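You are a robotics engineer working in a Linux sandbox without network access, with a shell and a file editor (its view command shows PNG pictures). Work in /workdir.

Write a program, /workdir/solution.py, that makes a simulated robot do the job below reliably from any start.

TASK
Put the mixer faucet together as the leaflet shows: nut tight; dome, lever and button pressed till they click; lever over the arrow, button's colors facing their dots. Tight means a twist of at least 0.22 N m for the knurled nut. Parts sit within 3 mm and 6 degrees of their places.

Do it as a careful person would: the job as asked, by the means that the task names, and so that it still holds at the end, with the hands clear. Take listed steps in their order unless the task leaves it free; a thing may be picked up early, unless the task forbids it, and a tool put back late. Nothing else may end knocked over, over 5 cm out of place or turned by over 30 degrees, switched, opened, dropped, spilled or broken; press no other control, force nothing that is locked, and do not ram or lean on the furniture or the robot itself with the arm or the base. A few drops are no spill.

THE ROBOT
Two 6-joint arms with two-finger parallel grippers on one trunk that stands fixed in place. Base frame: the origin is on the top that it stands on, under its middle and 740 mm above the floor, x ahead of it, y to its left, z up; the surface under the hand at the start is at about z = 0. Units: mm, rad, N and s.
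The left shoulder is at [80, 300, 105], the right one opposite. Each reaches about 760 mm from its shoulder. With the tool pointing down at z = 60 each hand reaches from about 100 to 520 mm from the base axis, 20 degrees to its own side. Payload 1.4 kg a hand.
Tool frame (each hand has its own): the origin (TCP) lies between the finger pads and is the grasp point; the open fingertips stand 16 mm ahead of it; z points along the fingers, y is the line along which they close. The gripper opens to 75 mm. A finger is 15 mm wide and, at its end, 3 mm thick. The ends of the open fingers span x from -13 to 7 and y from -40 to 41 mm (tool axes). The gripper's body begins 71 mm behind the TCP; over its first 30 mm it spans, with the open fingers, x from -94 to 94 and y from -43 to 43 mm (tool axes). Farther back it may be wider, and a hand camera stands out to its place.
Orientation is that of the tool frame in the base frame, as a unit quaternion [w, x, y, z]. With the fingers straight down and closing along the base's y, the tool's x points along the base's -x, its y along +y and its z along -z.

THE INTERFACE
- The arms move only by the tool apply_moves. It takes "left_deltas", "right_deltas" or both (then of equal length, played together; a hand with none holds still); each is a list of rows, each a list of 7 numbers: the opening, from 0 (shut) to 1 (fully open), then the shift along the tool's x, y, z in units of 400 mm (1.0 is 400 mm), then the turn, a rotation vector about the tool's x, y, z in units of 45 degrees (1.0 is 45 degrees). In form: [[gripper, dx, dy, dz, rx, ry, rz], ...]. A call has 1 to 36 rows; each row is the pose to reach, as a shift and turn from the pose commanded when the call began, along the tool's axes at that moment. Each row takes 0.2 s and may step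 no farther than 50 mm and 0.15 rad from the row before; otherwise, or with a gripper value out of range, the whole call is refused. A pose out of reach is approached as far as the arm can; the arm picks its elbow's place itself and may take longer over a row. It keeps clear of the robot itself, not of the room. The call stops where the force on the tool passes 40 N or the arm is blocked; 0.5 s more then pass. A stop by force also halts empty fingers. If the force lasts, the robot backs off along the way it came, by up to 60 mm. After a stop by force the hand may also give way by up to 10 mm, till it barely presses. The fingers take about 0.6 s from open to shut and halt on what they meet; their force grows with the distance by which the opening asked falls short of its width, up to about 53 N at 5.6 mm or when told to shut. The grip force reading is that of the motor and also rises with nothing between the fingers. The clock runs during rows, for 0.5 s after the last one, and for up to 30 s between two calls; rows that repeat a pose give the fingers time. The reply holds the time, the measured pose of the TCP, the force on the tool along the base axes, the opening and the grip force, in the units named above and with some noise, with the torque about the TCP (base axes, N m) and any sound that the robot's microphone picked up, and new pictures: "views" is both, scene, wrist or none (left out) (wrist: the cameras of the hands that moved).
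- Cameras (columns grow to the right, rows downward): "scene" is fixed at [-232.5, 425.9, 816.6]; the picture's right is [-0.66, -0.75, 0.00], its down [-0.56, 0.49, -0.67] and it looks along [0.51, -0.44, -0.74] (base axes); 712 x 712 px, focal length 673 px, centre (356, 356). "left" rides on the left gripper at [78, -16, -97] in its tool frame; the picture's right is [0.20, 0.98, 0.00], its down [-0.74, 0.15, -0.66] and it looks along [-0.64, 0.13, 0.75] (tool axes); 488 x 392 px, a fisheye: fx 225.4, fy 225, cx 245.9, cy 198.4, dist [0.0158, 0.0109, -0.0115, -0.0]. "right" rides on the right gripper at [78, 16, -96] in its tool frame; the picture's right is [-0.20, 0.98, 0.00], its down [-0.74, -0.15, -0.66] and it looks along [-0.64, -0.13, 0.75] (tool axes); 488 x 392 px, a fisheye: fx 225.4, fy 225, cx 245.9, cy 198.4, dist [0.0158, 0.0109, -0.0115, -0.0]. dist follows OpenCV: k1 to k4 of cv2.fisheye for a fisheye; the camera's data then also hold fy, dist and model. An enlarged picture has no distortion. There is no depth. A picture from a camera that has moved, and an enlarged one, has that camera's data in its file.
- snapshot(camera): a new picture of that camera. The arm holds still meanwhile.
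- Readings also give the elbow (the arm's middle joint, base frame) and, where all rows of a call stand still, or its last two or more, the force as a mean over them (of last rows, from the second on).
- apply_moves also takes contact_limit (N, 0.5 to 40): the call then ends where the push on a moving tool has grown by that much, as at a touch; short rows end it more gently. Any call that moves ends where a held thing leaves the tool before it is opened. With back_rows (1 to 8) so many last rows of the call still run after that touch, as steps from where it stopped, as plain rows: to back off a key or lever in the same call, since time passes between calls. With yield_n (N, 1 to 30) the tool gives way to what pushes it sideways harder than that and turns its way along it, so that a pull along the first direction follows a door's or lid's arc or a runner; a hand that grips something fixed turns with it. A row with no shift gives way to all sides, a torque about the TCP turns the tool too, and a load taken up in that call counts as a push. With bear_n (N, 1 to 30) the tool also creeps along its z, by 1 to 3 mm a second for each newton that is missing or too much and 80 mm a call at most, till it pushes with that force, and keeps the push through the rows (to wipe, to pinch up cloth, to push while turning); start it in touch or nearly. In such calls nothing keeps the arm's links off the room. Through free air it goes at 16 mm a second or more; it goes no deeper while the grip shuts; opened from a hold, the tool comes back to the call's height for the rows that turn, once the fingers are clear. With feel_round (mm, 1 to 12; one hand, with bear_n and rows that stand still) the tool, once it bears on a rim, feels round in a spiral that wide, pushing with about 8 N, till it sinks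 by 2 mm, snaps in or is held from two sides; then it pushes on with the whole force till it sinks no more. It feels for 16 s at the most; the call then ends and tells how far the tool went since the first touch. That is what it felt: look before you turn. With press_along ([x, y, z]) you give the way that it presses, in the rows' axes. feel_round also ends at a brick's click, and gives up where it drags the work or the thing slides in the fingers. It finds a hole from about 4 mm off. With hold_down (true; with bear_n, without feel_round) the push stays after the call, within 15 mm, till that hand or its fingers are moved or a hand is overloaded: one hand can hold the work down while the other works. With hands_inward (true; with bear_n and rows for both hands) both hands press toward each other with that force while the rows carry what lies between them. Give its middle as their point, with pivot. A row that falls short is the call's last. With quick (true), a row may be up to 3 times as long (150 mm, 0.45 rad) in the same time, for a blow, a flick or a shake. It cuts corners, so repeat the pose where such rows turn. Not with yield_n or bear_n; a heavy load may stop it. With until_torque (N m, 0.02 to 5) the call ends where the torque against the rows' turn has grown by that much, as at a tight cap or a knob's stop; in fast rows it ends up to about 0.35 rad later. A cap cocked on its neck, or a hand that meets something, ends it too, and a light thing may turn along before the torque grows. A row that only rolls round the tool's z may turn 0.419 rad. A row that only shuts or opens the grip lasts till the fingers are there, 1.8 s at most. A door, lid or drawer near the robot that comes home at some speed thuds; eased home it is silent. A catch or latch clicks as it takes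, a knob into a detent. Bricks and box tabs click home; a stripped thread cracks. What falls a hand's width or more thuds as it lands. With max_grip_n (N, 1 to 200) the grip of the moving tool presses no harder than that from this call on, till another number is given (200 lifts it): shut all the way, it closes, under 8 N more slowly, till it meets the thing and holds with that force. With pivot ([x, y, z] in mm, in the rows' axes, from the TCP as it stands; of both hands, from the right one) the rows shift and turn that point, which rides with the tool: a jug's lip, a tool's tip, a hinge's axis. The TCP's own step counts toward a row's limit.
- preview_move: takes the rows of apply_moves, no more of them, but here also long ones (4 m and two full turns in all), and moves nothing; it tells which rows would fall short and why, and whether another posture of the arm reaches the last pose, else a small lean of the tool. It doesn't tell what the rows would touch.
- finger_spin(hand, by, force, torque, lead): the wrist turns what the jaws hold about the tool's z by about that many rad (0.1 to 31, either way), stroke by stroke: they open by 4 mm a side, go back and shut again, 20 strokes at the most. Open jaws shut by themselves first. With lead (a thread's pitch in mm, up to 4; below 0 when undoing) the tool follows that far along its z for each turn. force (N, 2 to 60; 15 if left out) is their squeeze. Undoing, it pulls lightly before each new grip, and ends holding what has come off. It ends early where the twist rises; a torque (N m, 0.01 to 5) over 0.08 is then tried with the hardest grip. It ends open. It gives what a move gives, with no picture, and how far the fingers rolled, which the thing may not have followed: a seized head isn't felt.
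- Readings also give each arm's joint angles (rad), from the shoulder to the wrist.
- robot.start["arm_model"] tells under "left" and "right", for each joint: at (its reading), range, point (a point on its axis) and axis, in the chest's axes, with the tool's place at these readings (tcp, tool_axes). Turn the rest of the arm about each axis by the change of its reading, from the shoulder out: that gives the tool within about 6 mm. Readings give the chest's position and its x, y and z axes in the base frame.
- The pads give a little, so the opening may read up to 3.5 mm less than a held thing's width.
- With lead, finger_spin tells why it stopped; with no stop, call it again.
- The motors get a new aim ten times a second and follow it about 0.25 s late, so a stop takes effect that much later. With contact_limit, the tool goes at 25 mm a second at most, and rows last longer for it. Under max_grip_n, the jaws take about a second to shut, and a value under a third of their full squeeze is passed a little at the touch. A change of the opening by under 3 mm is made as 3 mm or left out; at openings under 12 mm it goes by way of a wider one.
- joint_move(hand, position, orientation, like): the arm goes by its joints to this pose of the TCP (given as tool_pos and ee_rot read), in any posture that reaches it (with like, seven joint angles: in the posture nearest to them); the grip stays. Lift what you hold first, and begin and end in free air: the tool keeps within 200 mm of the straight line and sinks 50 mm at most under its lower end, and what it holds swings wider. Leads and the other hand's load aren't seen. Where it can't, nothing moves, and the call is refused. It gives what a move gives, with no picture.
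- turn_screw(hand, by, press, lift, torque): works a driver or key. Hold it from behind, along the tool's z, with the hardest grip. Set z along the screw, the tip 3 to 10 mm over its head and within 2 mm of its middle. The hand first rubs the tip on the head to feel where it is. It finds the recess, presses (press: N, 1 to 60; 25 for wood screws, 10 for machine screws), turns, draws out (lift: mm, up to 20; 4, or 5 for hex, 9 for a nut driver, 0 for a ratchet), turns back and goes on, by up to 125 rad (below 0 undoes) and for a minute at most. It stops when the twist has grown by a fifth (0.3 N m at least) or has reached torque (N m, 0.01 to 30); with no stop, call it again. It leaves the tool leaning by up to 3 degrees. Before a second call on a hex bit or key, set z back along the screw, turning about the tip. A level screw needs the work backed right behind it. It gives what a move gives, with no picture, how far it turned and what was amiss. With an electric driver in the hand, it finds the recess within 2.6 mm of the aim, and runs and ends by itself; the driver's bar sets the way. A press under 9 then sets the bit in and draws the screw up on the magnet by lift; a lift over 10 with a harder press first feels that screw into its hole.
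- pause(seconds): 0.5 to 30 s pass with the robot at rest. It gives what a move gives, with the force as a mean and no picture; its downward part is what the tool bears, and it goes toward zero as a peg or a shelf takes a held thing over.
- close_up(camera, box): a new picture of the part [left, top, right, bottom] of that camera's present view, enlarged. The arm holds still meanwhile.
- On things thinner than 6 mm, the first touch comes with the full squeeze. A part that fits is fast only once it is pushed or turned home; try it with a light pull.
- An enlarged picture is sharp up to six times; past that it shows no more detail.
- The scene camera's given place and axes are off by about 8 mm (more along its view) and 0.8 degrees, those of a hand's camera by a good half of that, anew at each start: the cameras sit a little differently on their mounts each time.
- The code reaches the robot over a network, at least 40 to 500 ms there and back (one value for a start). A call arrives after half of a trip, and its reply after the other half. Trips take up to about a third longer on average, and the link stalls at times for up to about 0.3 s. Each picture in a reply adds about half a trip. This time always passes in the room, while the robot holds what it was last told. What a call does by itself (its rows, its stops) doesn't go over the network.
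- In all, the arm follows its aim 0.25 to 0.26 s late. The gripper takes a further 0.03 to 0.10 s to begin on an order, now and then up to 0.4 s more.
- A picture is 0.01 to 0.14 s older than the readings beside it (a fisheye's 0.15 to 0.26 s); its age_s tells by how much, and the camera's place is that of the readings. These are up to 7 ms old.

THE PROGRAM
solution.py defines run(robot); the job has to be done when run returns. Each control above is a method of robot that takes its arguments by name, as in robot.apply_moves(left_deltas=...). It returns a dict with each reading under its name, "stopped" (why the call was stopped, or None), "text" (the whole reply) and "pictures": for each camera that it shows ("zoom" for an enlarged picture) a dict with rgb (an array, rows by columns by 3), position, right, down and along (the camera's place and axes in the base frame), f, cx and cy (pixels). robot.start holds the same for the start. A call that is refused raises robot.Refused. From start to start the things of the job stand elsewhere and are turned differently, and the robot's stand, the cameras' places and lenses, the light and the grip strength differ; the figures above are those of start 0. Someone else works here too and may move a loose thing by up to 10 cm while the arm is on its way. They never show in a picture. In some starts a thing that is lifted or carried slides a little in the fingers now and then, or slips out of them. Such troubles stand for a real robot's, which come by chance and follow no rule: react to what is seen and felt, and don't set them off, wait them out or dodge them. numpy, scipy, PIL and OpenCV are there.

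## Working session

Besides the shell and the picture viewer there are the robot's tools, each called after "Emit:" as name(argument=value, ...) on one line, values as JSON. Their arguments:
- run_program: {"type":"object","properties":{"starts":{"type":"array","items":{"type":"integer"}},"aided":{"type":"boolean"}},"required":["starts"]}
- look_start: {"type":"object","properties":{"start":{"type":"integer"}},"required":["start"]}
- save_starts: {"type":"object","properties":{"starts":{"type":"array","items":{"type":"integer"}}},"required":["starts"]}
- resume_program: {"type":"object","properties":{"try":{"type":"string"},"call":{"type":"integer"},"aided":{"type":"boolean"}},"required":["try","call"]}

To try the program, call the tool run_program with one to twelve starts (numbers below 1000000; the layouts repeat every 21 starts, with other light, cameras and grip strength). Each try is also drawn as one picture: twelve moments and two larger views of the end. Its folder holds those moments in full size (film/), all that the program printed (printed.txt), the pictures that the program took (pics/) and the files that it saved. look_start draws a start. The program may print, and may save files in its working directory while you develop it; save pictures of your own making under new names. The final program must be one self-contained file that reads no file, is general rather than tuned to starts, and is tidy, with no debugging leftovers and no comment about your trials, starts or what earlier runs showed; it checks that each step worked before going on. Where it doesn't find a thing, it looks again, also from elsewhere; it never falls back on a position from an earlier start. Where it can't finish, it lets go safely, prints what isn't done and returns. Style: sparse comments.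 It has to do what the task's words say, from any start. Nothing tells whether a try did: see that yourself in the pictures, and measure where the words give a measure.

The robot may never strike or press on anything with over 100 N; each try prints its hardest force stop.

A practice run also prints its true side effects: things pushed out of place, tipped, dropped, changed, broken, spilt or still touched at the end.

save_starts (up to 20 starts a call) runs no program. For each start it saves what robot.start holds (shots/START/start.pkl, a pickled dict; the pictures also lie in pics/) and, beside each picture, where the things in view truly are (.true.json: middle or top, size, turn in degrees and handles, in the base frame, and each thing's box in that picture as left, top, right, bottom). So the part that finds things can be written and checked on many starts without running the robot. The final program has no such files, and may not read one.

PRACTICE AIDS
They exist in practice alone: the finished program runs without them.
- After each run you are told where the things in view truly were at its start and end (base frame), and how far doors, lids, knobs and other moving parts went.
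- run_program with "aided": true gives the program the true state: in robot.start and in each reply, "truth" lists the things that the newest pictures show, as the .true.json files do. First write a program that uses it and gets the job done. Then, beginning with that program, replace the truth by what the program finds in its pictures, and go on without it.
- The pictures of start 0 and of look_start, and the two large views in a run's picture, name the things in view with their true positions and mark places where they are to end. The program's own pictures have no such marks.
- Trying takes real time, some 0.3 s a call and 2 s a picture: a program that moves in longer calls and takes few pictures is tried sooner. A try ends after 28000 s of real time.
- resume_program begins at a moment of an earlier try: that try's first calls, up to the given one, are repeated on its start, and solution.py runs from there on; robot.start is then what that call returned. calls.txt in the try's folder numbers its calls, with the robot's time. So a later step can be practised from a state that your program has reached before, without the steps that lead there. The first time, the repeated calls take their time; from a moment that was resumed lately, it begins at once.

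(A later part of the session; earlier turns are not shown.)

```bash
cd /workdir; cat src/d_arm.py src/e_cell.py
```

```text
# ---------------------------------------------------------------- the arms

DEBUG = False
LOW = np.array([-2.583, -1.536, 0.035, -1.536, 0.035, -2.059])
HIGH = np.array([3.019, 2.059, 3.054, 1.536, 3.107, 2.059])
WRIST_TO_TCP = np.array([44, 0, 166.3])
SAG = rad([0, 0.06, 0.14, 0.2, 0.75, 0.5])
STIFFNESS = np.array([85, 85, 85, 10, 10, 10])


def links(side, q):
    """The frames of the six joints and of the tool; side is 1 for the left arm, -1 for the right."""
    q = np.moveaxis(q, -1, 0)
    steps = (shift(60, 300 * side, 105) @ turn(0, 0, -side * q[0]),
             shift(20, 0, 0) @ turn(0, q[1], 0),
             shift(0, 0, 264) @ turn(0, q[2] - np.pi / 2, 0),
             shift(245, 0, 60) @ turn(0, q[3] - np.pi / 2, 0),
             shift(0, 0, -74) @ turn(side * (q[4] - np.pi / 2), 0, 0),
             turn(0, 0, side * q[5]),
             np.diag([-1, 1, -1, 1]) @ shift(*WRIST_TO_TCP))
    return np.array(list(itertools.accumulate(steps, np.matmul)))


def joints(side, T):
    """Joint angles for tool poses; nan where the arm is too short."""
    x, y, z = np.moveaxis(at(T, -WRIST_TO_TCP) - [60, 300 * side, 105], -1, 0)
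    azimuth = np.arctan2(y, x)
    R = turn(0, 0, -azimuth) @ T
    pitch = np.arctan2(R[..., 0, 2], -R[..., 2, 2])
    yaw = np.arcsin(np.clip(R[..., 1, 2], -1, 1))
    r, z = np.hypot(x, y) - 20 - 74 * np.sin(pitch), z + 74 * np.cos(pitch)
    c = (264 ** 2 + r * r + z * z - 245 ** 2 - 60 ** 2) / (2 * 264 * np.hypot(r, z))
    upper = np.pi / 2 - np.arctan2(z, r) - np.arccos(np.where(abs(c) < 0.995, c, np.nan))
    fore = np.pi / 2 - np.arctan2(z - 264 * np.cos(upper), r - 264 * np.sin(upper)) + np.arctan2(60, 245)
    back = turn(0, -pitch, 0).swapaxes(-1, -2) @ R
    roll = np.arctan2(back[..., 0, 1], -back[..., 0, 0])
    return vector(-azimuth * side, upper, fore - upper, np.pi - pitch - fore, np.pi / 2 + side * yaw, -side * roll)


def levers(side, frames, point, force):
    """The torque (N m) that a force at a point puts on each joint."""
    axes = np.array([s * F[..., :3, i] for F, i, s in zip(frames, (2, 1, 1, 1, 0, 2), (-side, 1, 1, 1, side, side))])
    return np.moveaxis((np.cross(point - frames[:6, ..., :3, 3], force) * axes).sum(-1), 0, -1) / 1000


def weight(side, q):
    frames = links(side, np.nan_to_num(q))
    masses = ((1, [0, 0, 132], 12), (2, [122, 0, 30], 9), (3, [0, 0, -37], 4), (5, [-5, 0, -60], 10))
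    return sum(levers(side, frames, at(frames[i], p), -m * UP) * (np.arange(6) <= i) for i, p, m in masses)


def room(q):
    """How far the joints are from their stops."""
    return np.nan_to_num(np.minimum(q - LOW, HIGH - q).min(-1), nan=-1.0)


def finger(width, side):
    """Points on both faces of a finger, in the tool's frame."""
    points = []
    for z in (16, 11, 5, -3, -12, -22, -33, -45, -56):
        back, thickness = np.interp(z, [-58, -52, -39, 16], [-96, -80, -58, -6]), np.interp(z, [-55, -10, 16], [24, 7, 3])
        for x in np.linspace(back, 6.5, int((6.5 - back) / (4 + (16 - z) / 7)) + 1):
            points += [(x, side * (width / 2 + y), z) for y in (0, thickness)]
    return np.array(points)


def hand(width, side):
    """Balls (x, y, z, radius) that make up a hand."""
    fingers = np.r_[finger(width, 1), finger(width, -1)]
    palm = [(x, y, -73, 15) for x in np.linspace(-81, -7, 5) for y in np.linspace(-1, 1, 5) * max(28, width / 2 + 9)]
    motor = [(-44, 0, z, 33) for z in (-110, -140, -170, -200)]
    camera = [(x, -16 * side * x / 84, -108, 12) for x in (10, 32, 54)] + [(84, -16 * side, -104, 22)]
    return np.r_[np.c_[fingers, np.zeros(len(fingers))], palm, motor, camera]


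class Arm:
    """One arm. Its poses are true ones in the block's frame: the readings, put right by calibration."""

    def __init__(self, robot, name):
        self.robot, self.name, self.side = robot, name, 1 if name == "left" else -1
        self.lens = {k: v for k, v in robot.start["pictures"][name].items() if k != "rgb"}
        self.offsets, self.sag, self.stand = np.zeros(6), SAG, np.eye(4)
        self.read(robot.start)
        self.aim = self.motors.copy()
        self.given_mount = inv(links(self.side, self.motors)[-1]) @ camera_pose(self.lens)
        self.mount = self.given_mount
        self.opening, self.lead, self.load, self.hold = self.width, np.zeros(6), None, None
        self.snapped = False

    def read(self, reply):
        self.reply = reply
        angles = np.delete(reply[self.name + "_joint angles"], 2)
        q = joints(self.side, pose(links(self.side, angles)[-1, :3, :3], reply[self.name + "_tool_pos"]))
        self.motors = q if abs(q - angles).max() < 0.02 else angles
        self.width = reply[self.name + "_grip_width"]
        self.force = np.array(reply[self.name + "_ft_force"])

    def frames(self, motors):
        return self.stand @ links(self.side, motors + self.offsets + self.sag * weight(self.side, motors))

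    def tool_at(self, motors):
        return self.frames(motors)[-1]

    @property
    def tool(self):
        return self.tool_at(self.motors)

    @property
    def carried(self):
        return self.tool @ self.hold

    @property
    def base(self):
        return at(self.stand, [60, 300 * self.side, 0])

    def motors_for(self, T):
        q = joints(self.side, inv(self.stand) @ T) - self.offsets
        return q - self.sag * weight(self.side, q)

    def azimuth(self, point):
        return np.arctan2(point[1] - self.base[1], point[0] - self.base[0])

    def parking(self):
        azimuth = max(0.6 * self.side, np.arcsin(np.clip((WALL + 135 - self.base[1]) / 230, -1, 0.3)))
        return self.motors_for(shift(*self.base) @ turn(0, 0, azimuth) @ shift(230, 0, 240) @ leaning(0, rad(25)))

    def play(self, aims, **options):
        """Runs through joint aims. Gives why the robot stopped, or None."""
        aims = np.array(aims)
        for i in range(0, len(aims), 36):
            steps = inv(links(self.side, self.aim)[-1]) @ links(self.side, aims[i:i + 36])[-1]
            rows = np.c_[np.full(len(steps), min(self.opening / 75, 1.0)), steps[:, :3, 3] / 400, rotvec(steps) / (np.pi / 4)]
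            try:
                self.read(self.robot.apply_moves(**{self.name + "_deltas": rows.tolist()}, **options))
            except self.robot.Refused as refusal:
                raise Trouble(f"the {self.name} arm refused a move: {refusal}") from refusal
            self.aim = aims[i:i + 36][-1]
            self.snapped |= any(line.startswith("heard") and ("snap" in line or "click" in line) for line in self.reply["text"].splitlines())
            if self.load and self.width < self.load.width - 7:
                part = self.unload()
                part.lose()
                self.slacken()
                raise Trouble(f"the {part.name} slipped out")
            if self.reply["stopped"]:
                self.slacken()
                break
        return self.reply["stopped"]

    def slacken(self):
        self.aim, self.lead = self.motors.copy(), np.zeros(6)

    def unload(self):
        part, self.load.pose, self.load = self.load, self.carried, None
        return part

    def go(self, aims):
        """A move through free air."""
        stop = self.play(aims)
        if stop:
            raise Trouble(f"the {self.name} arm stopped: {stop}")
        self.aim = np.clip(self.aim, self.motors - 0.03, self.motors + 0.03)
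        self.lead = self.aim - self.motors

    def grip(self, opening, **options):
        self.opening = opening
        return self.play([self.aim] * 2, **options)

    def trace(self, poses, push=0.0, **options):
        """Runs through tool poses, allowing for the joints' friction and bearing down with this force."""
        poses = np.reshape(poses, (-1, 4, 4))
        q = self.motors_for(poses)
        if room(q).min() < 0:
            raise Trouble(f"out of the {self.name} arm's reach")
        path = [self.aim]
        for aim in q + self.lead + levers(self.side, self.frames(q), poses[:, :3, 3], -push * UP) / STIFFNESS:
            path += self.swing(path[-1], aim)
        return self.play(path[1:] + path[-1:], **options)

    def creep(self, T):
        """A step that also makes up for what the last one fell short."""
        if self.trace(T):
            raise Trouble(f"the {self.name} hand met something")
        self.lead = np.clip(self.aim - self.motors, -0.04, 0.04)

    def descend(self, T, point, tolerance):
        """Brings a point of the tool down to its place in ever shorter steps, so that the joints do not reverse."""
        tries = 4
        for _ in range(24):
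            miss = at(self.tool, point) - at(T, point)
            centred = norm(miss[:2]) < tolerance
            if DEBUG: print("     ", miss, self.force)
            if miss[2] < tolerance:
                tries -= 1
                if centred or not tries:
                    return miss
            self.creep(raised(T, max(0.55 * miss[2] - (tolerance if centred else 0.2), min(miss[2] - 0.2, 0))))
        raise Trouble(f"the {self.name} hand does not get down")

    def rise(self, height):
        """Straight up, as far as the arm reaches."""
        aims = self.motors_for(between(self.tool, raised(self.tool, height), 10))
        path = [self.aim]
        for aim in itertools.takewhile(lambda q: room(q) > 0, aims):
            path += self.swing(path[-1], aim)
        self.go(path)

    def swing(self, a, b):
        """Joint aims from a to b, in steps that a row may take."""
        for n in itertools.count(int(abs(b - a).max() / 0.1) + 1):
            aims = a + np.outer(0.5 - 0.5 * np.cos(np.linspace(0, np.pi, n + 1)), b - a)
            tools = links(self.side, aims)[-1]
            steps = inv(tools[:-1]) @ tools[1:]
            if norm(steps[:, :3, 3], axis=1).max() < 40 and norm(rotvec(steps), axis=1).max() < 0.13:
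                return list(aims[1:])

    def fisheye(self, C):
        r = np.maximum(np.hypot(C[..., 0], C[..., 1]), 1e-9)
        a = np.arctan2(r, C[..., 2])
        a = a * np.polyval([*self.lens["dist"][::-1], 1], np.minimum(a * a, 2))
        return C[..., :2] * (a / r)[..., None] * [self.lens["f"], self.lens["fy"]] + [self.lens["cx"], self.lens["cy"]]

    def look(self, points, margin=6):
        """An enlarged picture that holds these points."""
        uv = self.fisheye(at(inv(self.tool @ self.mount), points))
        low = np.clip(uv.min(0) - margin, [30, 0], [420, 300])
        high = np.clip(uv.max(0) + margin, low + 30, [458, 340])
        picture = self.robot.close_up(camera=self.name, box=[int(v) for v in (*low, *high)])["pictures"]["zoom"]
        motors = joints(self.side, camera_pose(picture) @ inv(self.given_mount))
        self.motors = motors if np.isfinite(motors).all() else self.motors
        view = View(picture, self.tool @ self.mount)
        view.motors = self.motors
        for side in (1, -1):
            view.blank(at(self.tool, finger(self.width - 2, side) * [1.05, 1.03, 1.05]))
        return view

    def calibrate(self, views, blocks):
        """Fits joint offsets, sag, camera mount and stand to the block's poses in these views."""
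        motors, cameras = np.array([v.motors for v in views]), inv(blocks) @ np.array([v.camera for v in views])
        spread = np.r_[[0.015] * 3, [0.04] * 3, [0.007] * 3, [4] * 3, [0.03] * 3, [20] * 3, SAG * 0.4 + 1e-5]
        stand, base = self.stand, self.base

        def misses(x):
            self.offsets, self.mount = x[:6], self.given_mount @ twist(x[6:12])
            self.stand, self.sag = about(base, twist(x[12:18])) @ stand, SAG + x[18:]
            D = inv(cameras) @ self.tool_at(motors) @ self.mount
            return np.r_[D[:, :3, 3].ravel(), 250 * rotvec(D).ravel(), 0.5 * x / spread]

        x = least_squares(misses, np.zeros(len(spread)), x_scale=spread, loss="soft_l1").x
        return np.sqrt(np.mean(misses(x)[:3 * len(motors)] ** 2))



# ---------------------------------------------------------------- planning

LIFT, MARGIN, SPARE = 70.0, 22.0, 15.0
UNSEEN = 130.0  # how high a thing that is not yet found may stand


def grasps(part):
    """Tool poses in the part's frame, and what speaks against each."""
    rank, azimuth, lean = np.reshape(np.meshgrid(range(len(part.grips)), rad(range(0, 360, 10)), rad(range(-34, 80, 7))), (3, -1))
    corner = shift(8 * lean - 6.5 * np.sign(lean), 0, np.take(part.grips, rank.astype(int)))
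    poses = turn(0, 0, azimuth) @ corner @ leaning(0, lean) @ shift(-6 * np.sign(lean), 0, -16)
    balls = hand(part.width + 4, 0)
    free = (part.shape.distance(at(poses, balls[:, :3]), balls[:, 3] + 5) - balls[:, 3]).min(1) > 0.5
    return poses[free], (0.6 * rank + ((lean - rad(20)) / rad(25)) ** 2)[free]


class Cell:
    """What stands where, and how the arms get round it."""

    def __init__(self, arms):
        self.arms, self.parts, self.trays = arms, kit(), []
        self.block = Thing("block", BLOCK, np.eye(4))
        self.dice = np.random.default_rng(0)

    def other(self, arm):
        return self.arms[arm is self.arms[0]]

    def things(self, skip=None):
        held = [arm.load for arm in self.arms]
        return [self.block] + self.trays + [p for p in self.parts if p.pose is not None and p not in held and p is not skip]

    def floor(self, points):
        inside = [(abs(at(inv(tray.pose), points) - tray.shape.middle) < tray.shape.half)[..., :2].all(-1) for tray in self.trays]
        return FLOOR * np.any(inside + [np.zeros(points.shape[:-1], bool)], axis=0)

    def distances(self, arm, points, radii, skip=None, parked=True):
        """Least distances of sets of balls to the leaflet's zone, the robot, each thing and the wall."""
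        other = self.other(arm)
        frames = other.frames(other.parking() if parked and not other.load else other.motors)
        solids = [(LEAFLET_ZONE, np.eye(4)), (MAST, arm.stand), (PLINTH, shift(*arm.base)), (PLINTH, shift(*other.base)),
                  (UPPER_ARM, frames[1]), (FOREARM, frames[2]), (HAND, frames[-1])]
        solids += [(thing.shape, thing.pose) for thing in self.things(skip)]
        return np.stack([shape.gap(T, points, radii) for shape, T in solids] + [(points[..., 1] - radii - WALL).min(-1)], -1)

    def gaps(self, arm, motors, opening, skip=None, parked=True):
        """As distances, for the arm and its load; then to its own upper arm and to the table."""
        frames, balls = arm.frames(motors), hand(opening, arm.side)
        if arm.load and arm.load is not skip:
            balls = np.r_[balls, np.pad(at(arm.hold, arm.load.shape.skin), ((0, 0), (0, 1)))]
        points, radii = at(frames[-1], balls[:, :3]), balls[:, 3]
        links_ = np.concatenate([at(frames[2], np.linspace([0, 0, 30], [245, 0, 60], 5)), frames[4][..., None, :3, 3]], -2)
        rest = self.distances(arm, np.concatenate([points, links_], -2), np.r_[radii, [42] * 6], skip, parked)
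        ground = FLOOR if all(part.pose is not None for part in self.parts) else UNSEEN
        height = points[..., 2] - radii - ground + np.interp(balls[:, 2], [-30, 16], [0, 12])
        return np.concatenate([rest, vector(UPPER_ARM.gap(frames[1], points, radii), height.min(-1))], -1)

    def effort(self, arm, part, poses, grips, rises):
        """What speaks against each grasp on the part in each pose, with the hand coming from above; inf if it cannot."""
        tools = poses[:, None] @ grips
        floor = np.minimum(at(poses, part.shape.skin)[..., 2].min(-1), FLOOR + 1)
        tips = at(tools, np.array(list(itertools.product((-6, 6), (-part.width / 2, part.width / 2), [16]))))
        motors = arm.motors_for(raised(tools[:, :, None], rises))
        slack = room(motors).min(-1)
        ok = (slack > 0.06) & (tips[..., 2].min(-1) > floor[:, None] - 1)
        cost = np.full(ok.shape, np.inf)
        if ok.any():
            balls = hand(part.width + SPARE, arm.side)
            own = part.shape.gap(poses[ok.nonzero()[0], None], at(arm.tool_at(motors[ok]), balls[:, :3]), balls[:, 3])
            gaps = np.c_[self.gaps(arm, motors[ok], part.width + SPARE, part).min(1), own.min(1)]
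            risk = 3 * np.exp(-np.maximum(gaps[:, 1:], 0) / 3).sum(1) + np.maximum(10 - gaps[:, 0], 0) / 12
            cost[ok] = np.where(gaps[:, 1:].min(1) > 0.5, risk + 1.5 * np.exp((0.06 - slack[ok]) / 0.1), np.inf)
        return cost

    def free_spots(self, part):
        """Poses in which the part could be set down."""
        grid = np.stack(np.meshgrid(np.arange(-170, 70, 15), np.arange(-420, 421, 15), [0]), -1).reshape(-1, 3)
        grid = grid[self.distances(self.arms[0], grid[:, None] + 9 * UP, np.array([40]), part).min(-1) > 5]
        wishes = np.array([part.pose[:3, 3], [-125, 0, 0], [-40, 140, 0], [-40, -140, 0]])
        spots = grid[np.unique(norm(grid[:, None] - wishes, axis=-1).argmin(0))]
        yaws = rad(range(0, 360, 20))
        poses = part.resting(*spots.T[:2, :, None], yaws, self.floor(spots)[:, None], part.rests[0]).reshape(-1, 4, 4)
        return poses[self.distances(self.arms[0], at(poses, part.shape.skin), np.zeros(1), part).min(-1) > 12]

    def plan(self, part, targets, penalties, above):
        """Gives the arm and grasp that move the part, and its next pose: one of the targets, or a stop on the way."""
        grips, dislike = grasps(part)
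        rises, heights = np.array([0, 12, 35, LIFT]), np.array([0, 15, above / 2, above])
        holds = [(arm, inv(arm.hold)[None], np.zeros(1)) for arm in self.arms if arm.load]
        for arm in () if holds else self.arms:
            pick = self.effort(arm, part, part.pose[None], grips, rises)[0] + dislike
            if not part.keyed:
                pick = self.best_of_a_kind(grips, pick)
            order = np.argsort(pick)[:np.isfinite(pick).sum()]
            holds += [(arm, grips[order], pick[order])] * (len(order) > 0)
        plans = [(np.inf,)]

        def consider(poses, rises, extra, count=None):
            for arm, options, pick in holds:
                total = self.effort(arm, part, poses, options[:count], rises) + pick[:count] + extra[:, None]
                k, g = np.unravel_index(total.argmin(), total.shape)
                plans.append((total[k, g], arm, options[g], poses[k]))

        consider(targets, heights, penalties)
        if min(p[0] for p in plans) > 7:
            stops, onward = self.free_spots(part), []
            some = np.flatnonzero((dislike < 1.2) & (part.keyed or abs(grips[:, 1, 1] - 1) < 1e-6))
            for arm in self.arms:
                place = (self.effort(arm, part, targets, grips[some], heights) + penalties[:, None]).min(0) + dislike[some]
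                best = np.argsort(place)[:16]
                onward.append((self.effort(arm, part, stops, grips[some[best]], rises) + place[best]).min(1))
            consider(stops, rises, np.minimum(*onward).clip(None, 30) + 1 + 4 * any(arm.load for arm in self.arms), 24)
        cost, *plan = min(plans, key=lambda p: p[0])
        if not np.isfinite(cost):
            raise Trouble(f"no hand can move the {part.name}")
        self.cost = cost
        return plan

    @staticmethod
    def best_of_a_kind(grips, cost):
        """Of grasps that differ only by a turn about the part's axis, keeps the cheapest."""
        order = np.argsort(cost)
        kept = np.full(len(cost), np.inf)
        first = order[np.unique(grips[order, 2].round(3), axis=0, return_index=True)[1]]
        kept[first] = cost[first]
        return kept

    def viewpoint(self, arm, point, distance, elevation, radius, skip=None):
        """What speaks against the best place for looking at a point, and its joint angles."""
        azimuth, lean, roll, up, across, far = self.dice.uniform([-2.6, -0.6, -0.5, 0.42, -0.3, 0.95], [2.6, 1.2, 0.5, 0.62, 0.3, 1.4], (2500, 6)).T
        cameras = leaning(arm.azimuth(point) + azimuth, lean) @ turn(roll, 0, 0) @ arm.mount
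        ways = (cameras[:, :3, :3] @ unit(vector(across, -up, 1))[..., None])[..., 0]
        cameras[:, :3, 3] = point - ways * (distance * far)[:, None]
        motors = arm.motors_for(cameras @ inv(arm.mount))
        cost = 4 * abs(np.arcsin(-ways[:, 2]) - elevation) + 4 * (far - 1) + 0.25 * norm(motors - arm.motors, axis=1) + abs(across)
        best = np.argsort(np.where(room(motors) > 0.1, cost, np.inf))[:250]
        best = best[room(motors[best]) > 0.1]
        if not len(best):
            return np.inf, None
        along = np.linspace(0.1, 0.8, 15)
        rays = cameras[best, None, :3, 3] + ways[best, None] * (distance * far[best, None] * along)[..., None]
        sight = np.minimum(self.distances(arm, rays, radius * along, skip)[:, 1:].min(1),
                           UPPER_ARM.gap(arm.frames(motors[best])[1], rays, radius * along))
        cost = cost[best] + np.maximum(-sight, 0) / radius * 4 + np.where(self.gaps(arm, motors[best], arm.opening).min(1) > MARGIN, 0, np.inf)
        return cost.min(), motors[best[cost.argmin()]]

    def route(self, arm, goal):
        """Joint angles to pass on the way to the goal."""
        if room(goal) < 0:
            raise Trouble(f"out of the {arm.name} arm's reach")
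        opening = max(arm.opening, arm.width)
        ends = np.array([arm.motors, goal])
        end_gaps, end_tools = self.gaps(arm, ends, opening, parked=False), arm.tool_at(ends)
        lifts = np.clip(arm.motors_for(raised(end_tools[:, None], np.array([30, 75]))), LOW + 0.05, HIGH - 0.05)

        def clear(a, b):
            motors = np.linspace(a, b, int(norm((b - a) * [40, 40, 30, 20, 20, 10])) + 3)
            away = norm(arm.tool_at(motors)[:, None, :3, 3] - end_tools[:, :3, 3], axis=-1)
            need = np.minimum((end_gaps - 3 + 0.1 * away[..., None]).min(1), margin)
            return (self.gaps(arm, motors, opening, parked=False) >= need).all()

        for margin in (MARGIN, MARGIN / 2, 4):
            starts, goals = ([end] + [q for q in high if room(q) > 0 and clear(end, q)] for end, high in zip(ends, lifts))
            for a, b in itertools.product(starts, goals):
                if clear(a, b):
                    return [a, b, goal]
            share, spread = self.dice.uniform(-0.15, 1.15, (2, 600, 1)).clip(0, 1)
            vias = a + share * (b - a) + spread * (self.dice.normal(size=(600, 6)) * 0.4 + [0, -0.4, -0.1, 0, 0, 0])
            vias = vias[room(vias) > 0.1]
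            vias = vias[self.gaps(arm, vias, opening, parked=False).min(1) > margin + 5]
            early, late = [], []
            for via in vias[np.argsort(norm((vias[:, None] - ends) * [2, 2, 2, 1, 1, 0.5], axis=-1).sum(1))][:80]:
                leaves, arrives = clear(a, via), clear(via, b)
                if leaves and arrives:
                    return [a, via, b, goal]
                early += [via] * int(leaves)
                late += [via] * int(arrives)
            for first, second in itertools.product(early[:8], late[:8]):
                if clear(first, second):
                    return [a, first, second, b, goal]
        raise Trouble(f"the {arm.name} arm finds no way")
```

```bash
cd /workdir; cat src/f_job.py
```

```text
# ---------------------------------------------------------------- the job

TILES = [(30, -400), (-140, -400), (-140, -210), (30, -210), (-140, 0), (30, 210), (-140, 210), (-140, 400), (30, 400)]
TWIST, PITCH = 0.4, 2.0


class Job:
    def __init__(self, robot):
        self.robot = robot
        self.arms = [Arm(robot, "left"), Arm(robot, "right")]
        self.cell = Cell(self.arms)
        self.parts, self.block = self.cell.parts, self.cell.block
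        self.granite, self.views, self.done = None, [], []

    # ---- getting about

    def travel(self, arm, goal):
        """Moves an arm to joint angles, with the other one out of the way."""
        other = self.cell.other(arm)
        if not other.load and abs(other.motors - other.parking()).max() > 0.1:
            self.move(other, other.parking())
        self.move(arm, goal)

    def move(self, arm, goal):
        aims, last = [arm.aim], arm.motors
        for stop in self.cell.route(arm, goal):
            if abs(stop - last).max() > 1e-6:
                aims, last = aims + arm.swing(aims[-1], stop) + [stop], stop
        arm.go(aims[1:] + [goal])

    def turn_to(self, point, radius, distance, elevation, arms=None, skip=None):
        """Brings the camera that is best placed to bear on a point, and gives its arm."""
        options = [(*self.cell.viewpoint(arm, point, distance, elevation, radius, skip), arm) for arm in arms or self.arms]
        cost, motors, arm = min(options, key=lambda option: option[0])
        if not np.isfinite(cost):
            raise NoView("no camera gets a view")
        self.travel(arm, motors)
        return arm

    def look_at(self, point, radius, *where):
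        return self.turn_to(point, radius, *where).look(point + radius * np.r_[np.eye(3), -np.eye(3)])

    # ---- finding things

    def find_block(self):
        """Lays the world frame on the block. Till it is found, the arms keep well away from the table's far sides."""
        stand = shift(-260, -90, 0)
        for arm in self.arms:
            arm.stand = stand
        picture = self.robot.start["pictures"]["scene"]
        views = itertools.chain([View(picture, stand @ camera_pose(picture))],
                                (self.look_at(vector(20, y, 0), 160, 360, rad(60), self.arms[:1]) for y in (-120, 0, -240, -60, -180)))
        for view in views:
            T = spot_block(view)
            if T is not None:
                for arm in self.arms:
                    arm.stand = inv(level(T)) @ stand
                return
        raise Trouble("the faucet block is not found")

    def calibrate(self):
        shots = []
        for arm in self.arms:
            for motors in self.postures(arm):
                self.travel(arm, motors)
                view = arm.look(SLAB_CORNERS, 20)
                T = spot_block(view)
                if T is not None:
                    shots.append((arm, view, fit([view], BLOCK, T, [0.3] * 3 + [40] * 3, (6, 4, 3, 2, 1.5, 1, 1))[0]))
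        self.granite = Granite([view for _, view, _ in shots], [T for *_, T in shots])
        shots = [(arm, view, self.granite.track(view, T)) for arm, view, T in shots]
        for arm in self.arms:
            own = [(view, T) for owner, view, T in shots if owner is arm and T is not None]
            if len(own) < 6:
                raise Trouble(f"the {arm.name} camera does not see the block well enough")
            print(f"{arm.name} arm calibrated to {arm.calibrate(*zip(*own)):.1f} mm")

    def postures(self, arm):
        """Unlike postures in which the camera sees the block."""
        x, y, z, azimuth, lean, roll = self.cell.dice.uniform([-170, -80, 170, -1.9, -0.6, -0.5], [30, 240, 280, 1.9, 0.8, 0.5], (8000, 6)).T
        tools = shift(x, arm.side * y, z) @ leaning(arm.azimuth([0, 0]) + azimuth, lean) @ turn(roll, 0, 0)
        motors, eyes = arm.motors_for(tools), at(tools, arm.mount[:3, 3])
        uv = arm.fisheye(at(inv(tools @ arm.mount), MARKS))
        motors = motors[(room(motors) > 0.08) & ((uv > [90, 35]) & (uv < [400, 150])).all((1, 2))
                        & (eyes[:, 2] > 0.6 * norm(eyes, axis=1)) & (eyes[:, 0] < -20)]
        gaps = self.cell.gaps(arm, motors, arm.opening)
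        motors = motors[np.delete(gaps, [4, 5, 6], 1).min(1) > MARGIN]
        chosen = [motors[norm(motors - motors.mean(0), axis=1).argmin()]]
        while len(chosen) < 11:
            chosen.append(motors[norm((motors[:, None] - chosen) * [2, 2, 2, 2, 1.5, 1], axis=-1).min(1).argmax()])
        return chosen[:1] + sorted(chosen[1:], key=lambda q: q[5])


    def overview(self, x, y):
        view = self.look_at(vector(x, y, 10), 160, 330, rad(62))
        view.blank(at(self.block.pose, BLOCK.skin[BLOCK.skin[:, 2] < SLAB + 1]))
        return view

    def survey(self):
        self.views = []
        for x, y in TILES:
            with contextlib.suppress(NoView):
                self.views.append(self.overview(x, y))
        self.cell.trays = spot_trays(self.views)
        note_trays(self)

    def sightings(self, part, views):
        known = [thing for thing in self.cell.things() if thing not in self.cell.trays]
        found = [sighting for view in views for sighting in sightings(view, part, known, self.cell.dice)]
        return [poses for _, poses in sorted(found, key=lambda sighting: -sighting[0])]

    def find(self, part):
        """Looks closely wherever the wide views hint at the part; takes new ones if that fails."""
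        part.lose()
        for attempt in range(4):
            if attempt or not self.views:
                self.survey()
            elif part.last_seen is not None:
                self.views = [self.overview(*part.last_seen[:2])]
            tried = []
            for poses in self.sightings(part, self.views):
                point = at(poses[0], part.shape.middle)
                if len(tried) < 4 and all(norm(point - other) > 30 for other in tried):
                    tried.append(point)
                    with contextlib.suppress(NoView):
                        if self.identify(part, point):
                            return
        raise Trouble(f"the {part.name} is not found")

    def identify(self, part, point):
        view = self.look_at(point, norm(part.shape.half) + 25, 260, rad(65 if part.shape is CARTRIDGE else 50))
        for poses in self.sightings(part, [view])[:2]:
            T, score = self.sharpen(part, [view], poses, [0.08, 0.08, 0.1, 2.5, 2.5, 4])
            score = (score + view.rate(part.shape, T[None], 1.2)[0]) / 2
            note("find", part, view, T, score)
            if score > part.clear:
                part.pose = lug_turn(view, T) if part.shape is CARTRIDGE else T
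                return True
        return False

    def sharpen(self, part, views, guesses, doubt):
        """The part's pose near the guesses, and how well the views bear it out."""
        first = np.reshape(guesses, (-1, 4, 4))[0]
        screens = [thing for thing in self.cell.things(part) if norm(thing.middle() - first[:3, 3]) < 200]
        T, score = refine(views, part.shape, guesses, doubt, screens=screens)
        if part.shape is BUTTON:
            return button_turn(views, T), score
        return T if part.keyed else T @ turn(0, 0, -heading(inv(first) @ T)), score

    def sight_block(self, arm):
        """The block's pose as the arm now sees it. Follows the block if it has been moved."""
        view = arm.look(at(self.block.pose, SLAB_CORNERS), 10)
        T = self.granite.track(view, self.block.pose)
        if T is None:
            T = spot_block(view)
            T = None if T is None else self.granite.track(view, T)
        if T is None:
            return self.block.pose
        change = level(T) @ inv(self.block.pose)
        if norm(at(change, at(self.block.pose, SLAB_CORNERS)) - at(self.block.pose, SLAB_CORNERS), axis=1).max() > 6:
            for thing in [self.block] + self.done:
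                thing.pose = change @ thing.pose
            raise Trouble("the block has moved")
        return T

    def inspect(self, part):
        """Measures where a part sits on the faucet, from more sides if it is not plainly in its seat."""
        dice, views = self.cell.dice, []
        seat = at_height(self.block.pose, part.seat) @ turn(0, 0, heading(inv(self.block.pose) @ part.pose))
        lift = dice.uniform(0, max(part.pose[2, 3] - part.seat, 6) + 6, 1500) * (np.arange(1500) % 3 > 0)
        guesses = raised(seat, lift) @ turn(*(dice.normal(size=(3, 1500)) * [lift / 150, lift / 150, 0.1 + 0 * lift]))
        for elevation in rad([50, 60, 40] if part.shape is BUTTON else [32, 42, 25]):
            point = at(seat, part.shape.middle)
            arm = self.turn_to(point, norm(part.shape.half), 200, elevation, skip=part)
            T = self.sight_block(arm)
            views.append(arm.look(np.r_[at(seat, part.shape.skin), part.points()], 12))
            views[-1].camera = self.block.pose @ inv(T) @ views[-1].camera
            T, score = self.sharpen(part, views, guesses, [0.02, 0.02, 0.05, 0.6, 0.6, 1.5])
            note("seat", part, views[-1], T, score)
            if score > 0.55 and self.seated(part, T):
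                break
        if score < 0.45:
            if part not in self.done:
                part.lose()
            raise Trouble(f"the {part.name} is not seen on the faucet")
        part.pose = T

    def on_faucet(self, T):
        return norm((T - self.block.pose)[:2, 3]) < 12 and T[2, 3] > SLAB - 5

    def seated(self, part, T):
        return self.on_faucet(T) and T[2, 3] < part.seat + 2 + part.drop * part.loose and tilt(T) < rad(5)

    def askew(self, part):
        return heading(inv(self.block.pose) @ part.pose)

    # ---- handling

    def targets(self, part):
        """The poses in which a part may go on, what speaks against each, and the height from which it comes."""
        yaws = rad(range(-90, 91, 15) if part.shape is SPOUT else [0] if part.keyed else range(0, 360, 15))
        lowest = part.seat + part.drop
        return at_height(self.block.pose, lowest) @ turn(0, 0, yaws), (yaws != 0) * (1 + abs(yaws) / 2) * part.keyed, self.top() + 20 - lowest

    def top(self):
        return max(thing.points()[:, 2].max() for thing in [self.block] + self.done if thing.shape is not SPOUT)

    def take(self, arm, part, grasp):
        """Closes the fingers on a part, looking at it again and again on the way down."""
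        arm.opening = part.width + SPARE
        self.travel(arm, arm.motors_for(raised(part.pose @ grasp, LIFT)))
        for heights in ((35,), (20, 12), ()):
            view = arm.look(part.core(part.pose), 12)
            T, score = self.sharpen(part, [view], part.pose, [0.03, 0.03, 0.1, 4, 4, 2])
            note("pre", part, view, T, score)
            if score < 0.5:
                part.lose()
                raise Trouble(f"the {part.name} is no longer there")
            part.pose = T
            for height in heights:
                arm.creep(raised(T @ grasp, height))
        miss = arm.descend(T @ grasp, [0, 0, 12], 1.0)
        arm.grip(0, max_grip_n=200)
        print("  grasp miss", miss, "width", arm.width, arm.force)
        if abs(arm.width - part.width) > 4:
            part.lose()
            raise Trouble(f"the fingers missed the {part.name}")
        arm.load, arm.hold, arm.snapped = part, inv(arm.tool) @ T, False

    def release(self, arm):
        arm.unload()
        self.withdraw(arm)

    def withdraw(self, arm):
        """Lifts a hand, with its load or with open fingers, clear of what lies under it."""
        if not arm.load and arm.opening == 0:
            arm.grip(arm.width + 12)
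        low = (arm.carried if arm.load else arm.tool @ shift(0, 0, 16))[:3, 3]
        near = norm((low - self.block.pose[:3, 3])[:2]) < 60
        height = (self.top() + 25 if near else LIFT + 15) - low[2]
        if height > 5:
            arm.rise(height)

    def check_hold(self, arm):
        """Measures how the part lies in the fingers, and gives how far it has moved there."""
        part, guess = arm.load, arm.carried
        view = arm.look(part.core(guess), 16)
        T, score = self.sharpen(part, [view], guess, [0.04] * 3 + [1.2] * 3)
        x, z, pitch, yaw = (self.cell.dice.normal(size=(2500, 4)) * [6, 6, 0.15, 0.25 * part.keyed]).T
        slips = arm.tool @ shift(x, 0, z) @ about([0, 0, 10], turn(0, pitch, 0)) @ arm.hold @ turn(0, 0, yaw)
        slipped, better = self.sharpen(part, [view], slips, [0.04, 0.04, 0.08, 1.5, 1.5, 1.5])
        print("   slip", round(better, 2), round(score, 2), (inv(T) @ slipped)[:3, 3], np.degrees(rotvec(inv(T) @ slipped)))
        if better > score + 0.05:
            T, score = slipped, better
        note("hand", part, view, T, score)
        print("   moved in hand", (inv(guess) @ T)[:3, 3], np.degrees(rotvec(inv(guess) @ T)))
        arm.hold = inv(arm.tool) @ T
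        return norm(at(T, part.shape.skin) - at(guess, part.shape.skin), axis=1).max()

    def move_part(self, part):
        """Takes a part to the faucet, or to a stop on the way."""
        targets, penalties, above = self.targets(part)
        arm, grasp, goal = self.cell.plan(part, targets, penalties, above)
        print(part.name, arm.name, round(self.cell.cost, 1), pp(goal), "lean", np.degrees(np.arcsin(-grasp[2, 0])).round())
        if not arm.load:
            self.take(arm, part, grasp)
            self.withdraw(arm)
        self.travel(arm, arm.motors_for(raised(goal, above if self.on_faucet(goal) else LIFT) @ inv(arm.hold)))
        if self.check_hold(arm) > 8:
            return
        if self.on_faucet(goal):
            checkpoint(self, "hover " + part.name)
            self.insert(arm, goal)
        else:
            self.set_down(arm, goal)

    def set_down(self, arm, goal):
        arm.descend(goal @ inv(arm.hold), arm.hold[:3, 3], 1.5)
        self.release(arm)

    def insert(self, arm, goal):
        part = arm.load
        mouth = vector(0, 0, part.entry)
        arm.descend(at_height(goal, part.entry + 12) @ inv(arm.hold), arm.hold[:3, 3], 1.5)
        off = at(self.sight_block(arm), mouth) - at(self.block.pose, mouth)
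        print("  trim", off)
        goal = shift(*off[:2], 0) @ goal
        self.check_hold(arm)
        miss = arm.descend(at_height(goal, part.entry + 3) @ inv(arm.hold), arm.hold[:3, 3], 0.5)
        print("  settle", miss, pp(arm.carried))
        self.slide(arm, goal, goal[2, 3] + 2 * part.snaps)
        if part.snaps:
            self.press(arm)
        self.release(arm)

    def slide(self, arm, goal, depth):
        """Lowers the held part over the goal till its foot is at this depth, wiggling it where it catches."""
        step = 6.0
        while arm.carried[2, 3] > depth + 2:
            before, lead = arm.carried[2, 3], arm.lead
            aim = max(before - step, depth - 1)
            arm.creep(at_height(goal, np.linspace(before, aim, 4)[1:]) @ inv(arm.hold))
            print("    slide", round(aim, 1), pp(arm.carried), arm.force)
            if arm.carried[2, 3] < before - 0.4 * (before - aim):
                step = min(step + 3, 15)
            elif arm.carried[2, 3] < depth + (2 if arm.load.snaps else 4):
                break
            else:
                arm.lead, step = lead, 6.0
                self.wiggle(arm, goal)

    def wiggle(self, arm, goal):
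        """Rubs the held part to and fro in a star under a light push, till it sinks."""
        top, lag, bias = arm.carried[2, 3], 6.0, np.zeros(2)
        for k in range(32):
            here = (arm.carried - goal)[:2, 3]
            spot = min(2 + 0.15 * k, 5) * np.array([np.cos(2.7 * k), np.sin(2.7 * k)])
            way = unit(spot - here)
            aims = np.linspace(here + 0.7 * lag * way, spot + lag * way, 4) + bias
            rocking = np.linspace(0, (-1) ** k * min(0.03 + 0.008 * k, 0.2), 4) * (arm.load.shape in (CARTRIDGE, LEVER))
            arm.trace(shift(*aims.T, 0) @ at_height(goal, top) @ turn(0, 0, rocking) @ inv(arm.hold), 2 + k / 16)
            print("    wiggle", k, spot, round(lag, 1), bias, pp(arm.carried), arm.force)
            if arm.carried[2, 3] < top - 2.5:
                return
            short = spot - (arm.carried - goal)[:2, 3]
            lag, bias = np.clip(lag + 0.6 * short @ way, 1, 14), np.clip(bias + 0.3 * short, -6, 6)
        raise Trouble(f"the {arm.load.name} does not go on")

    def press(self, arm):
        """Pushes the held part ever harder till it clicks."""
        T = arm.tool
        for force in (6, 12, 17, 21, 24, 27, 30, 33, 36):
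            if arm.snapped or arm.trace(T, force):
                break
            print("  push", force, pp(arm.carried), arm.force)
        arm.trace(T)
        if not arm.snapped:
            raise Trouble(f"the {arm.load.name} does not click")
        arm.load.loose = False

    def swivel(self, part):
        """Turns the spout or the lever on the faucet till it points over the arrow."""
        grips, dislike = grasps(part)
        for share in (1, 0.5, 0.25):
            arc = turn(0, 0, np.linspace(0, -share * self.askew(part), 7))
            costs = [self.cell.effort(arm, part, part.pose @ arc, grips, np.array([0, 35, LIFT])).max(0) + dislike for arm in self.arms]
            if np.isfinite(costs).any():
                break
        else:
            raise Trouble(f"no hand can turn the {part.name}")
        index, grip = np.unravel_index(np.argmin(costs), np.shape(costs))
        arm = self.arms[index]
        self.take(arm, part, grips[grip])
        arc = arm.carried @ turn(0, 0, np.linspace(0, -share * self.askew(part), 12)) @ inv(arm.hold)
        arm.creep(arc)
        arm.creep(arc[-1])
        self.release(arm)

    def strokes(self, nut):
        """The arm and the longest clockwise sweep of its tool round the nut."""
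        sweeps = []
        for arm, lean in itertools.product(self.arms, rad([15, 22, 29])):
            azimuths = arm.azimuth(nut.pose[:3, 3]) + rad(np.arange(80, -81, -8))
            tools = (shift(*self.block.pose[:2, 3], 0) @ turn(0, 0, azimuths) @ shift(8 * lean - 6.5, 0, nut.pose[2, 3] + 5)
                     @ leaning(0, lean) @ shift(-6, 0, -16))
            motors = arm.motors_for(raised(tools[:, None], np.array([-6, 10, 50])))
            free = room(motors).min(1) > 0.08
            free[free] = self.cell.gaps(arm, motors[free], 75, nut).min((1, 2)) > 3
            sweeps += [(arm, tools[list(run)]) for ok, run in itertools.groupby(range(len(free)), lambda i: free[i]) if ok]
        arm, sweep = max(sweeps + [(None, [])], key=lambda option: len(option[1]))
        if len(sweep) < 5:
            raise Trouble("no hand can turn the nut")
        return arm, sweep

    def tighten(self, nut):
        """Screws the nut down, stroke by stroke, till a fresh grip turns it no farther."""
        arm, sweep = self.strokes(nut)
        arm.opening, tight = 75, False
        self.travel(arm, arm.motors_for(raised(sweep[0], 50)))
        for _ in range(300 // len(sweep)):
            arm.descend(sweep[0], [0, 0, 12], 1.5)
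            arm.grip(0, max_grip_n=14)
            if abs(arm.width - nut.width) > 4:
                raise Trouble("the fingers missed the nut")
            start = heading(arm.tool)
            stop = arm.trace(between(sweep[0], sweep[3], angle=0.02) if tight else sweep[1:], 3, until_torque=TWIST)
            turned = (start - heading(arm.tool) + 0.3) % (2 * np.pi) - 0.3
            print("  stroke", np.degrees(turned).round(1), stop, arm.reply[arm.name + "_wrist_torque"], arm.width)
            arm.grip(75)
            if stop and tight:
                nut.loose = False
                return self.withdraw(arm)
            tight = bool(stop)
            sweep = raised(sweep, -PITCH * turned / (2 * np.pi))
            arm.trace(sweep[int(max(turned, 0) / rad(8))::-1])
        raise Trouble("the nut does not get tight")

    # ---- the whole

    def advance(self, part):
        """Takes the next step toward a part's being mounted, and gives whether it is."""
        for arm in self.arms:
            self.withdraw(arm)
        if part.pose is None:
            self.find(part)
        if any(arm.load for arm in self.arms) or not self.on_faucet(part.pose):
            self.move_part(part)
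            return False
        self.inspect(part)
        seated = part in self.done or self.seated(part, part.pose)
        if part.shape is NUT and part.pose[2, 3] < part.seat + part.drop + 3 and (part.loose or not seated):
            self.tighten(part)
        elif part.loose or not seated:
            self.move_part(part)
        elif part.keyed and part.shape is not CARTRIDGE and abs(self.askew(part)) > rad(3.5):
            self.swivel(part)
        else:
            return True
        return False

    def mount(self, part):
        for _ in range(14):
            try:
                if self.advance(part):
                    return
            except Trouble as trouble:
                print(f"{part.name}: {trouble}")
        raise Trouble(f"the {part.name} is not in its place")

    def assemble(self):
        self.find_block()
        self.calibrate()
        checkpoint(self, "calibrated")
        for part in self.parts:
            self.find(part)
        checkpoint(self, "found")
        for part in self.parts:
            self.mount(part)
            self.done.append(part)
            checkpoint(self, "done " + part.name)
        for part in self.parts:
            if part.shape in (SPOUT, LEVER):
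                self.mount(part)

    def retire(self):
        """Sets down whatever a hand still holds and parks both arms."""
        for arm in self.arms:
            with contextlib.suppress(Trouble):
                self.withdraw(arm)
                if arm.load:
                    self.put_aside(arm)
        for arm in self.arms:
            with contextlib.suppress(Trouble):
                self.move(arm, arm.parking())

    def put_aside(self, arm):
        spots = self.cell.free_spots(arm.load)
        cost = self.cell.effort(arm, arm.load, spots, inv(arm.hold)[None], np.array([0, 35, LIFT]))[:, 0]
        if np.isfinite(cost).any():
            self.travel(arm, arm.motors_for(raised(spots[cost.argmin()], LIFT) @ inv(arm.hold)))
            self.set_down(arm, spots[cost.argmin()])


def run(robot):
    job = Job(robot)
    try:
        job.assemble()
        print("The faucet is assembled.")
    except Trouble as trouble:
        print(f"Stopped: {trouble}. Not mounted:", ", ".join(p.name for p in job.parts if p not in job.done) or "none")
    job.retire()
```

```bash
cd /workdir; cat dev/harness.py dev/full.py dev/build.py dev/ed.py log.sh brief.sh mont.py; ls runs | tail -20; df -h . | tail -1
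```

```text
"""dev only: checkpoints, truth, pictures"""
import pickle, glob, os, time, sys, io
import sol
from sol import *
np.set_printoptions(precision=2,suppress=True,linewidth=190)
ST=int(os.getcwd().split('start')[-1].split('_')[0]) if 'start' in os.getcwd() else -1
class Proxy:
    def __init__(s,robot): s.r=robot; s.start=robot.start; s.Refused=robot.Refused; s.n=0; s.t=robot.start['time_s']; s.t0=time.time(); s.truth=robot.start.get('truth'); s.pics=0; s.nt=0; s.wait=0
    def __getattr__(s,k):
        f=getattr(s.r,k)
        def g(**kw):
            t=time.time(); r=f(**kw); s.wait+=time.time()-t; s.n+=1; s.t=r.get('time_s',s.t); s.last=r; s.nt=s.n if 'time_s' in r else s.nt
            if r.get('pictures'): s.pics+=1
            if r.get('truth'): s.truth=r['truth']
            if k in ('apply_moves','finger_spin','pause'):
                ex=[l for l in r['text'].split('\n') if not l.startswith(('time_s','left_','right_','chest','stops so far')) and 'joints allow' not in l]
                if ex: print('   [%d]'%s.n,' | '.join(ex)[:300])
            return r
        return g
class P(pickle.Pickler):
    def persistent_id(s,o):
        if isinstance(o,Proxy): return 'robot'
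        if isinstance(o,Shape):
            for k,v in vars(sol).items():
                if v is o: return k
            for i,v in enumerate(TRAYS):
                if v is o: return 'TRAYS%d'%i
def unp(path,robot):
    class U(pickle.Unpickler):
        def persistent_load(s,k): return robot if k=='robot' else TRAYS[int(k[5:])] if k.startswith('TRAYS') else getattr(sol,k)
    return U(open(path,'rb')).load()
def save(job,label=''):
    r=job.robot; print(f'== CKPT call {r.nt} t={r.t} real={time.time()-r.t0:.0f} wait={r.wait:.0f} pics={r.pics} {label}')
    P(open(f'ck_{r.t:.1f}.pkl','wb')).dump((r.n,job))
def restore(robot):
    if robot.t==0: return None
    f=sorted(glob.glob(f'/workdir/runs/*_start{ST}/ck_{robot.t:.1f}.pkl'))[-1]; robot.n,job=unp(f,robot); print('restored',f)
    for p,q in zip(job.parts,kit()):
        for k,v in vars(q).items():
            if k!='pose' and (k not in STATE or not hasattr(p,k)): setattr(p,k,v)
    return job
STATE=()
NAMES={'foot ring':'foot ring','lower glide ring':'glide ring','upper glide ring':'glide ring','spout':'swivel spout','cartridge':'valve cartridge','nut':'knurled nut','dome':'dome cover','lever':'faucet lever','button':'hot and cold button'}
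def all_truth(st):
    import json
    T={}
    for s in range(st%21,42,21):
        for f in glob.glob(f'/workdir/shots/{s}/pics/*.true.json'):
            for t in json.load(open(f))['things']: T[(t['name'],tuple(t['centre']))]=t
        if T: break
    return list(T.values())
def seed(cell,truth):
    b=np.array([t for t in truth if t['name']=='faucet block'][0]['centre'])*[1,1,0]; used=[]
    for p in cell.parts:
        c=[t for t in truth if t['name']==NAMES[p.name] and t not in used]
        if not c: print('no truth',p.name); continue
        t=c[0]; used.append(t); R=turn(0,0,rad(t['yaw']+90))@turn(0,-rad(t['tilt']),0)
        p.pose=shift(*(t['centre']-b))@R@shift(*-p.shape.middle)
    cell.trays=[Thing('tray',TRAYS[int(t['size'][2]<50)],shift(*(t['centre']-b)[:2],0)@turn(0,0,rad(t['yaw']+90))) for t in truth if t['name']=='parts tray' and t['size'][0]>200]
    cell.ground=FLOOR
def pp(T): return f"{T[:3,3]} yaw {np.degrees(heading(T)):.1f} tilt {np.degrees(tilt(T)):.1f}"
def draw(v,items,z=2):
    im=cv2.resize(v.rgb,None,fx=z,fy=z,interpolation=cv2.INTER_CUBIC)
    for shape,T in items:
        for u in v.pixel(at(T,shape.edges(at(inv(T),v.eye))[0])):
            if abs(u).max()<3000: cv2.circle(im,tuple(np.round((u+.5)*z-.5).astype(int).tolist()),2,(0,255,0),-1)
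    return im
def pack(v): return dict(rgb=v.rgb,f=v.f,cx=v.centre[0]+.5,cy=v.centre[1]+.5,camera=v.camera,free=v.free>0)
def unpack(d):
    v=View(d,d['camera']); v.free=d['free'].astype(np.float32); return v
class Fake:
    def __init__(s,st): s.start=pickle.load(open(f'/workdir/shots/{st}/start.pkl','rb'))
def offline(st):
    job=Job(Fake(st)); T=all_truth(st); seed(job.cell,T); b=[t for t in T if t['name']=='faucet block'][0]['centre']
    for a in job.arms: a.stand=shift(-b[0],-b[1],0); a.motors=a.aim=a.parking()
    return job
def note(label,part,view,T,score):
    n=len(glob.glob('v_*.jpg')); print(f'  {label} #{n} {part.name}: {pp(T)} score {score:.2f}')
    cv2.imwrite(f'v_{n:03}_{label}.jpg',draw(view,[(part.shape,T)])[...,::-1]); pickle.dump((label,part.name,pack(view),T,score),open(f'v_{n:03}.pkl','wb'))
sol.note=note; sol.pp=pp
if ST>=0: sys.stdout=open('log.txt','w',buffering=1)
STATE=('last_seen','loose')
View.__getstate__=lambda s:{k:({} if k=='edge_maps' else v) for k,v in vars(s).items()}
def note_trays(job):
    c=Cell(job.arms)
    try: seed(c,all_truth(ST))
    except Exception: pass
    for t in job.cell.trays: print('  tray',pp(t.pose),[pp(u.pose) for u in c.trays if u.shape is t.shape][:1])
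    pickle.dump([(pack(v),None) for v in job.views],open('tiles.pkl','wb'))
def checkpoint(job,label):
    if label=='found':
        c=Cell(job.arms)
        try:
            seed(c,all_truth(ST))
            for p in job.parts:
                q=min([q for q in c.parts if q.shape is p.shape and q.pose is not None],key=lambda q:norm(q.middle()-p.middle()))
                print(f'  err {p.name:17}',p.middle()-q.middle(),'yaw',np.degrees(wrap(heading(p.pose)-heading(q.pose))).round()*p.keyed,'tilt',np.degrees(tilt(p.pose)).round(),np.degrees(tilt(q.pose)).round())
        except Exception as e: print('no truth',e)
    if label.startswith('done') and job.robot.truth: print('  truth',[(t['name'][-8:],t['centre'],t['yaw'],t['tilt']) for t in job.robot.truth if t['name'] in (NAMES[job.done[-1].name],'faucet block')])
    save(job,label)
sol.note_trays=note_trays; sol.checkpoint=checkpoint
from harness import *
def run(robot):
    robot=Proxy(robot); job=restore(robot)
    if not job: sol.run(robot); print('END',robot.t,time.time()-robot.t0); return
    job.block=job.cell.block; job.views=getattr(job,'views',[])
    try:
        for p in job.parts:
            if p.pose is None and p.last_seen is None: job.find(p)
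        for p in job.parts[len(job.done):]:
            job.mount(p); job.done.append(p); checkpoint(job,'done '+p.name)
        for p in job.parts:
            if p.shape in (SPOUT,LEVER): job.mount(p)
        print('The faucet is assembled.')
    except Trouble as e: print('Stopped',e)
    job.retire()
import glob
open('/workdir/dev/sol.py','w').write(''.join(open(f).read() for f in sorted(glob.glob('/workdir/src/[a-z]_*.py'))).rstrip()+'\n')
def sub(f,a,b,n=1):
    f='/workdir/'+f; s=open(f).read(); assert a in s,(f,a); open(f,'w').write(s.replace(a,b) if n==0 else s.replace(a,b,n))
def cut(f,a,b,new):
    f='/workdir/'+f; s=open(f).read(); i=s.index(a); j=s.index(b,i+1) if b else len(s); open(f,'w').write(s[:i]+new+s[j:])
cut -c1-${2:-150} /workdir/runs/$1/log.txt
#!/bin/bash
# brief.sh run [from] : log without the detail lines
grep -v "^    slide\|^    wiggle\|^  push\|^   slip\|^   moved\|^  pre \|^  grasp\|^  settle\|^  hand\|^  trim\|^  find\|^  tray\|^  err\|^  stroke\|^  truth" /workdir/runs/$1/log.txt | cut -c1-${2:-140}
import sys
from PIL import Image
def mont(files,out,cols=3,size=None):
    ims=[Image.open(f).convert('RGB') if isinstance(f,str) else Image.fromarray(f) for f in files]
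    if size: ims=[i.resize((size,int(i.height*size/i.width)),Image.LANCZOS) for i in ims]
    w=max(i.width for i in ims); h=max(i.height for i in ims)
    M=Image.new('RGB',(w*min(cols,len(ims)),h*((len(ims)+cols-1)//cols)))
    for k,i in enumerate(ims): M.paste(i,((k%cols)*w,(k//cols)*h))
    M.save(out)
if __name__=='__main__':
    mont(sys.argv[4:],sys.argv[1],int(sys.argv[2]),int(sys.argv[3]) or None)
020_start0
021_start0
021_start1
021_start4
022_start0
023_start0
024_start0
025_start0
026_start0
027_start0
028_start11
028_start6
028_start8
029_start14
029_start19
029_start2
029_start6
030_start0
030_start14
030_start19
/dev/vda        252G  6.2G   76G   8% /
```

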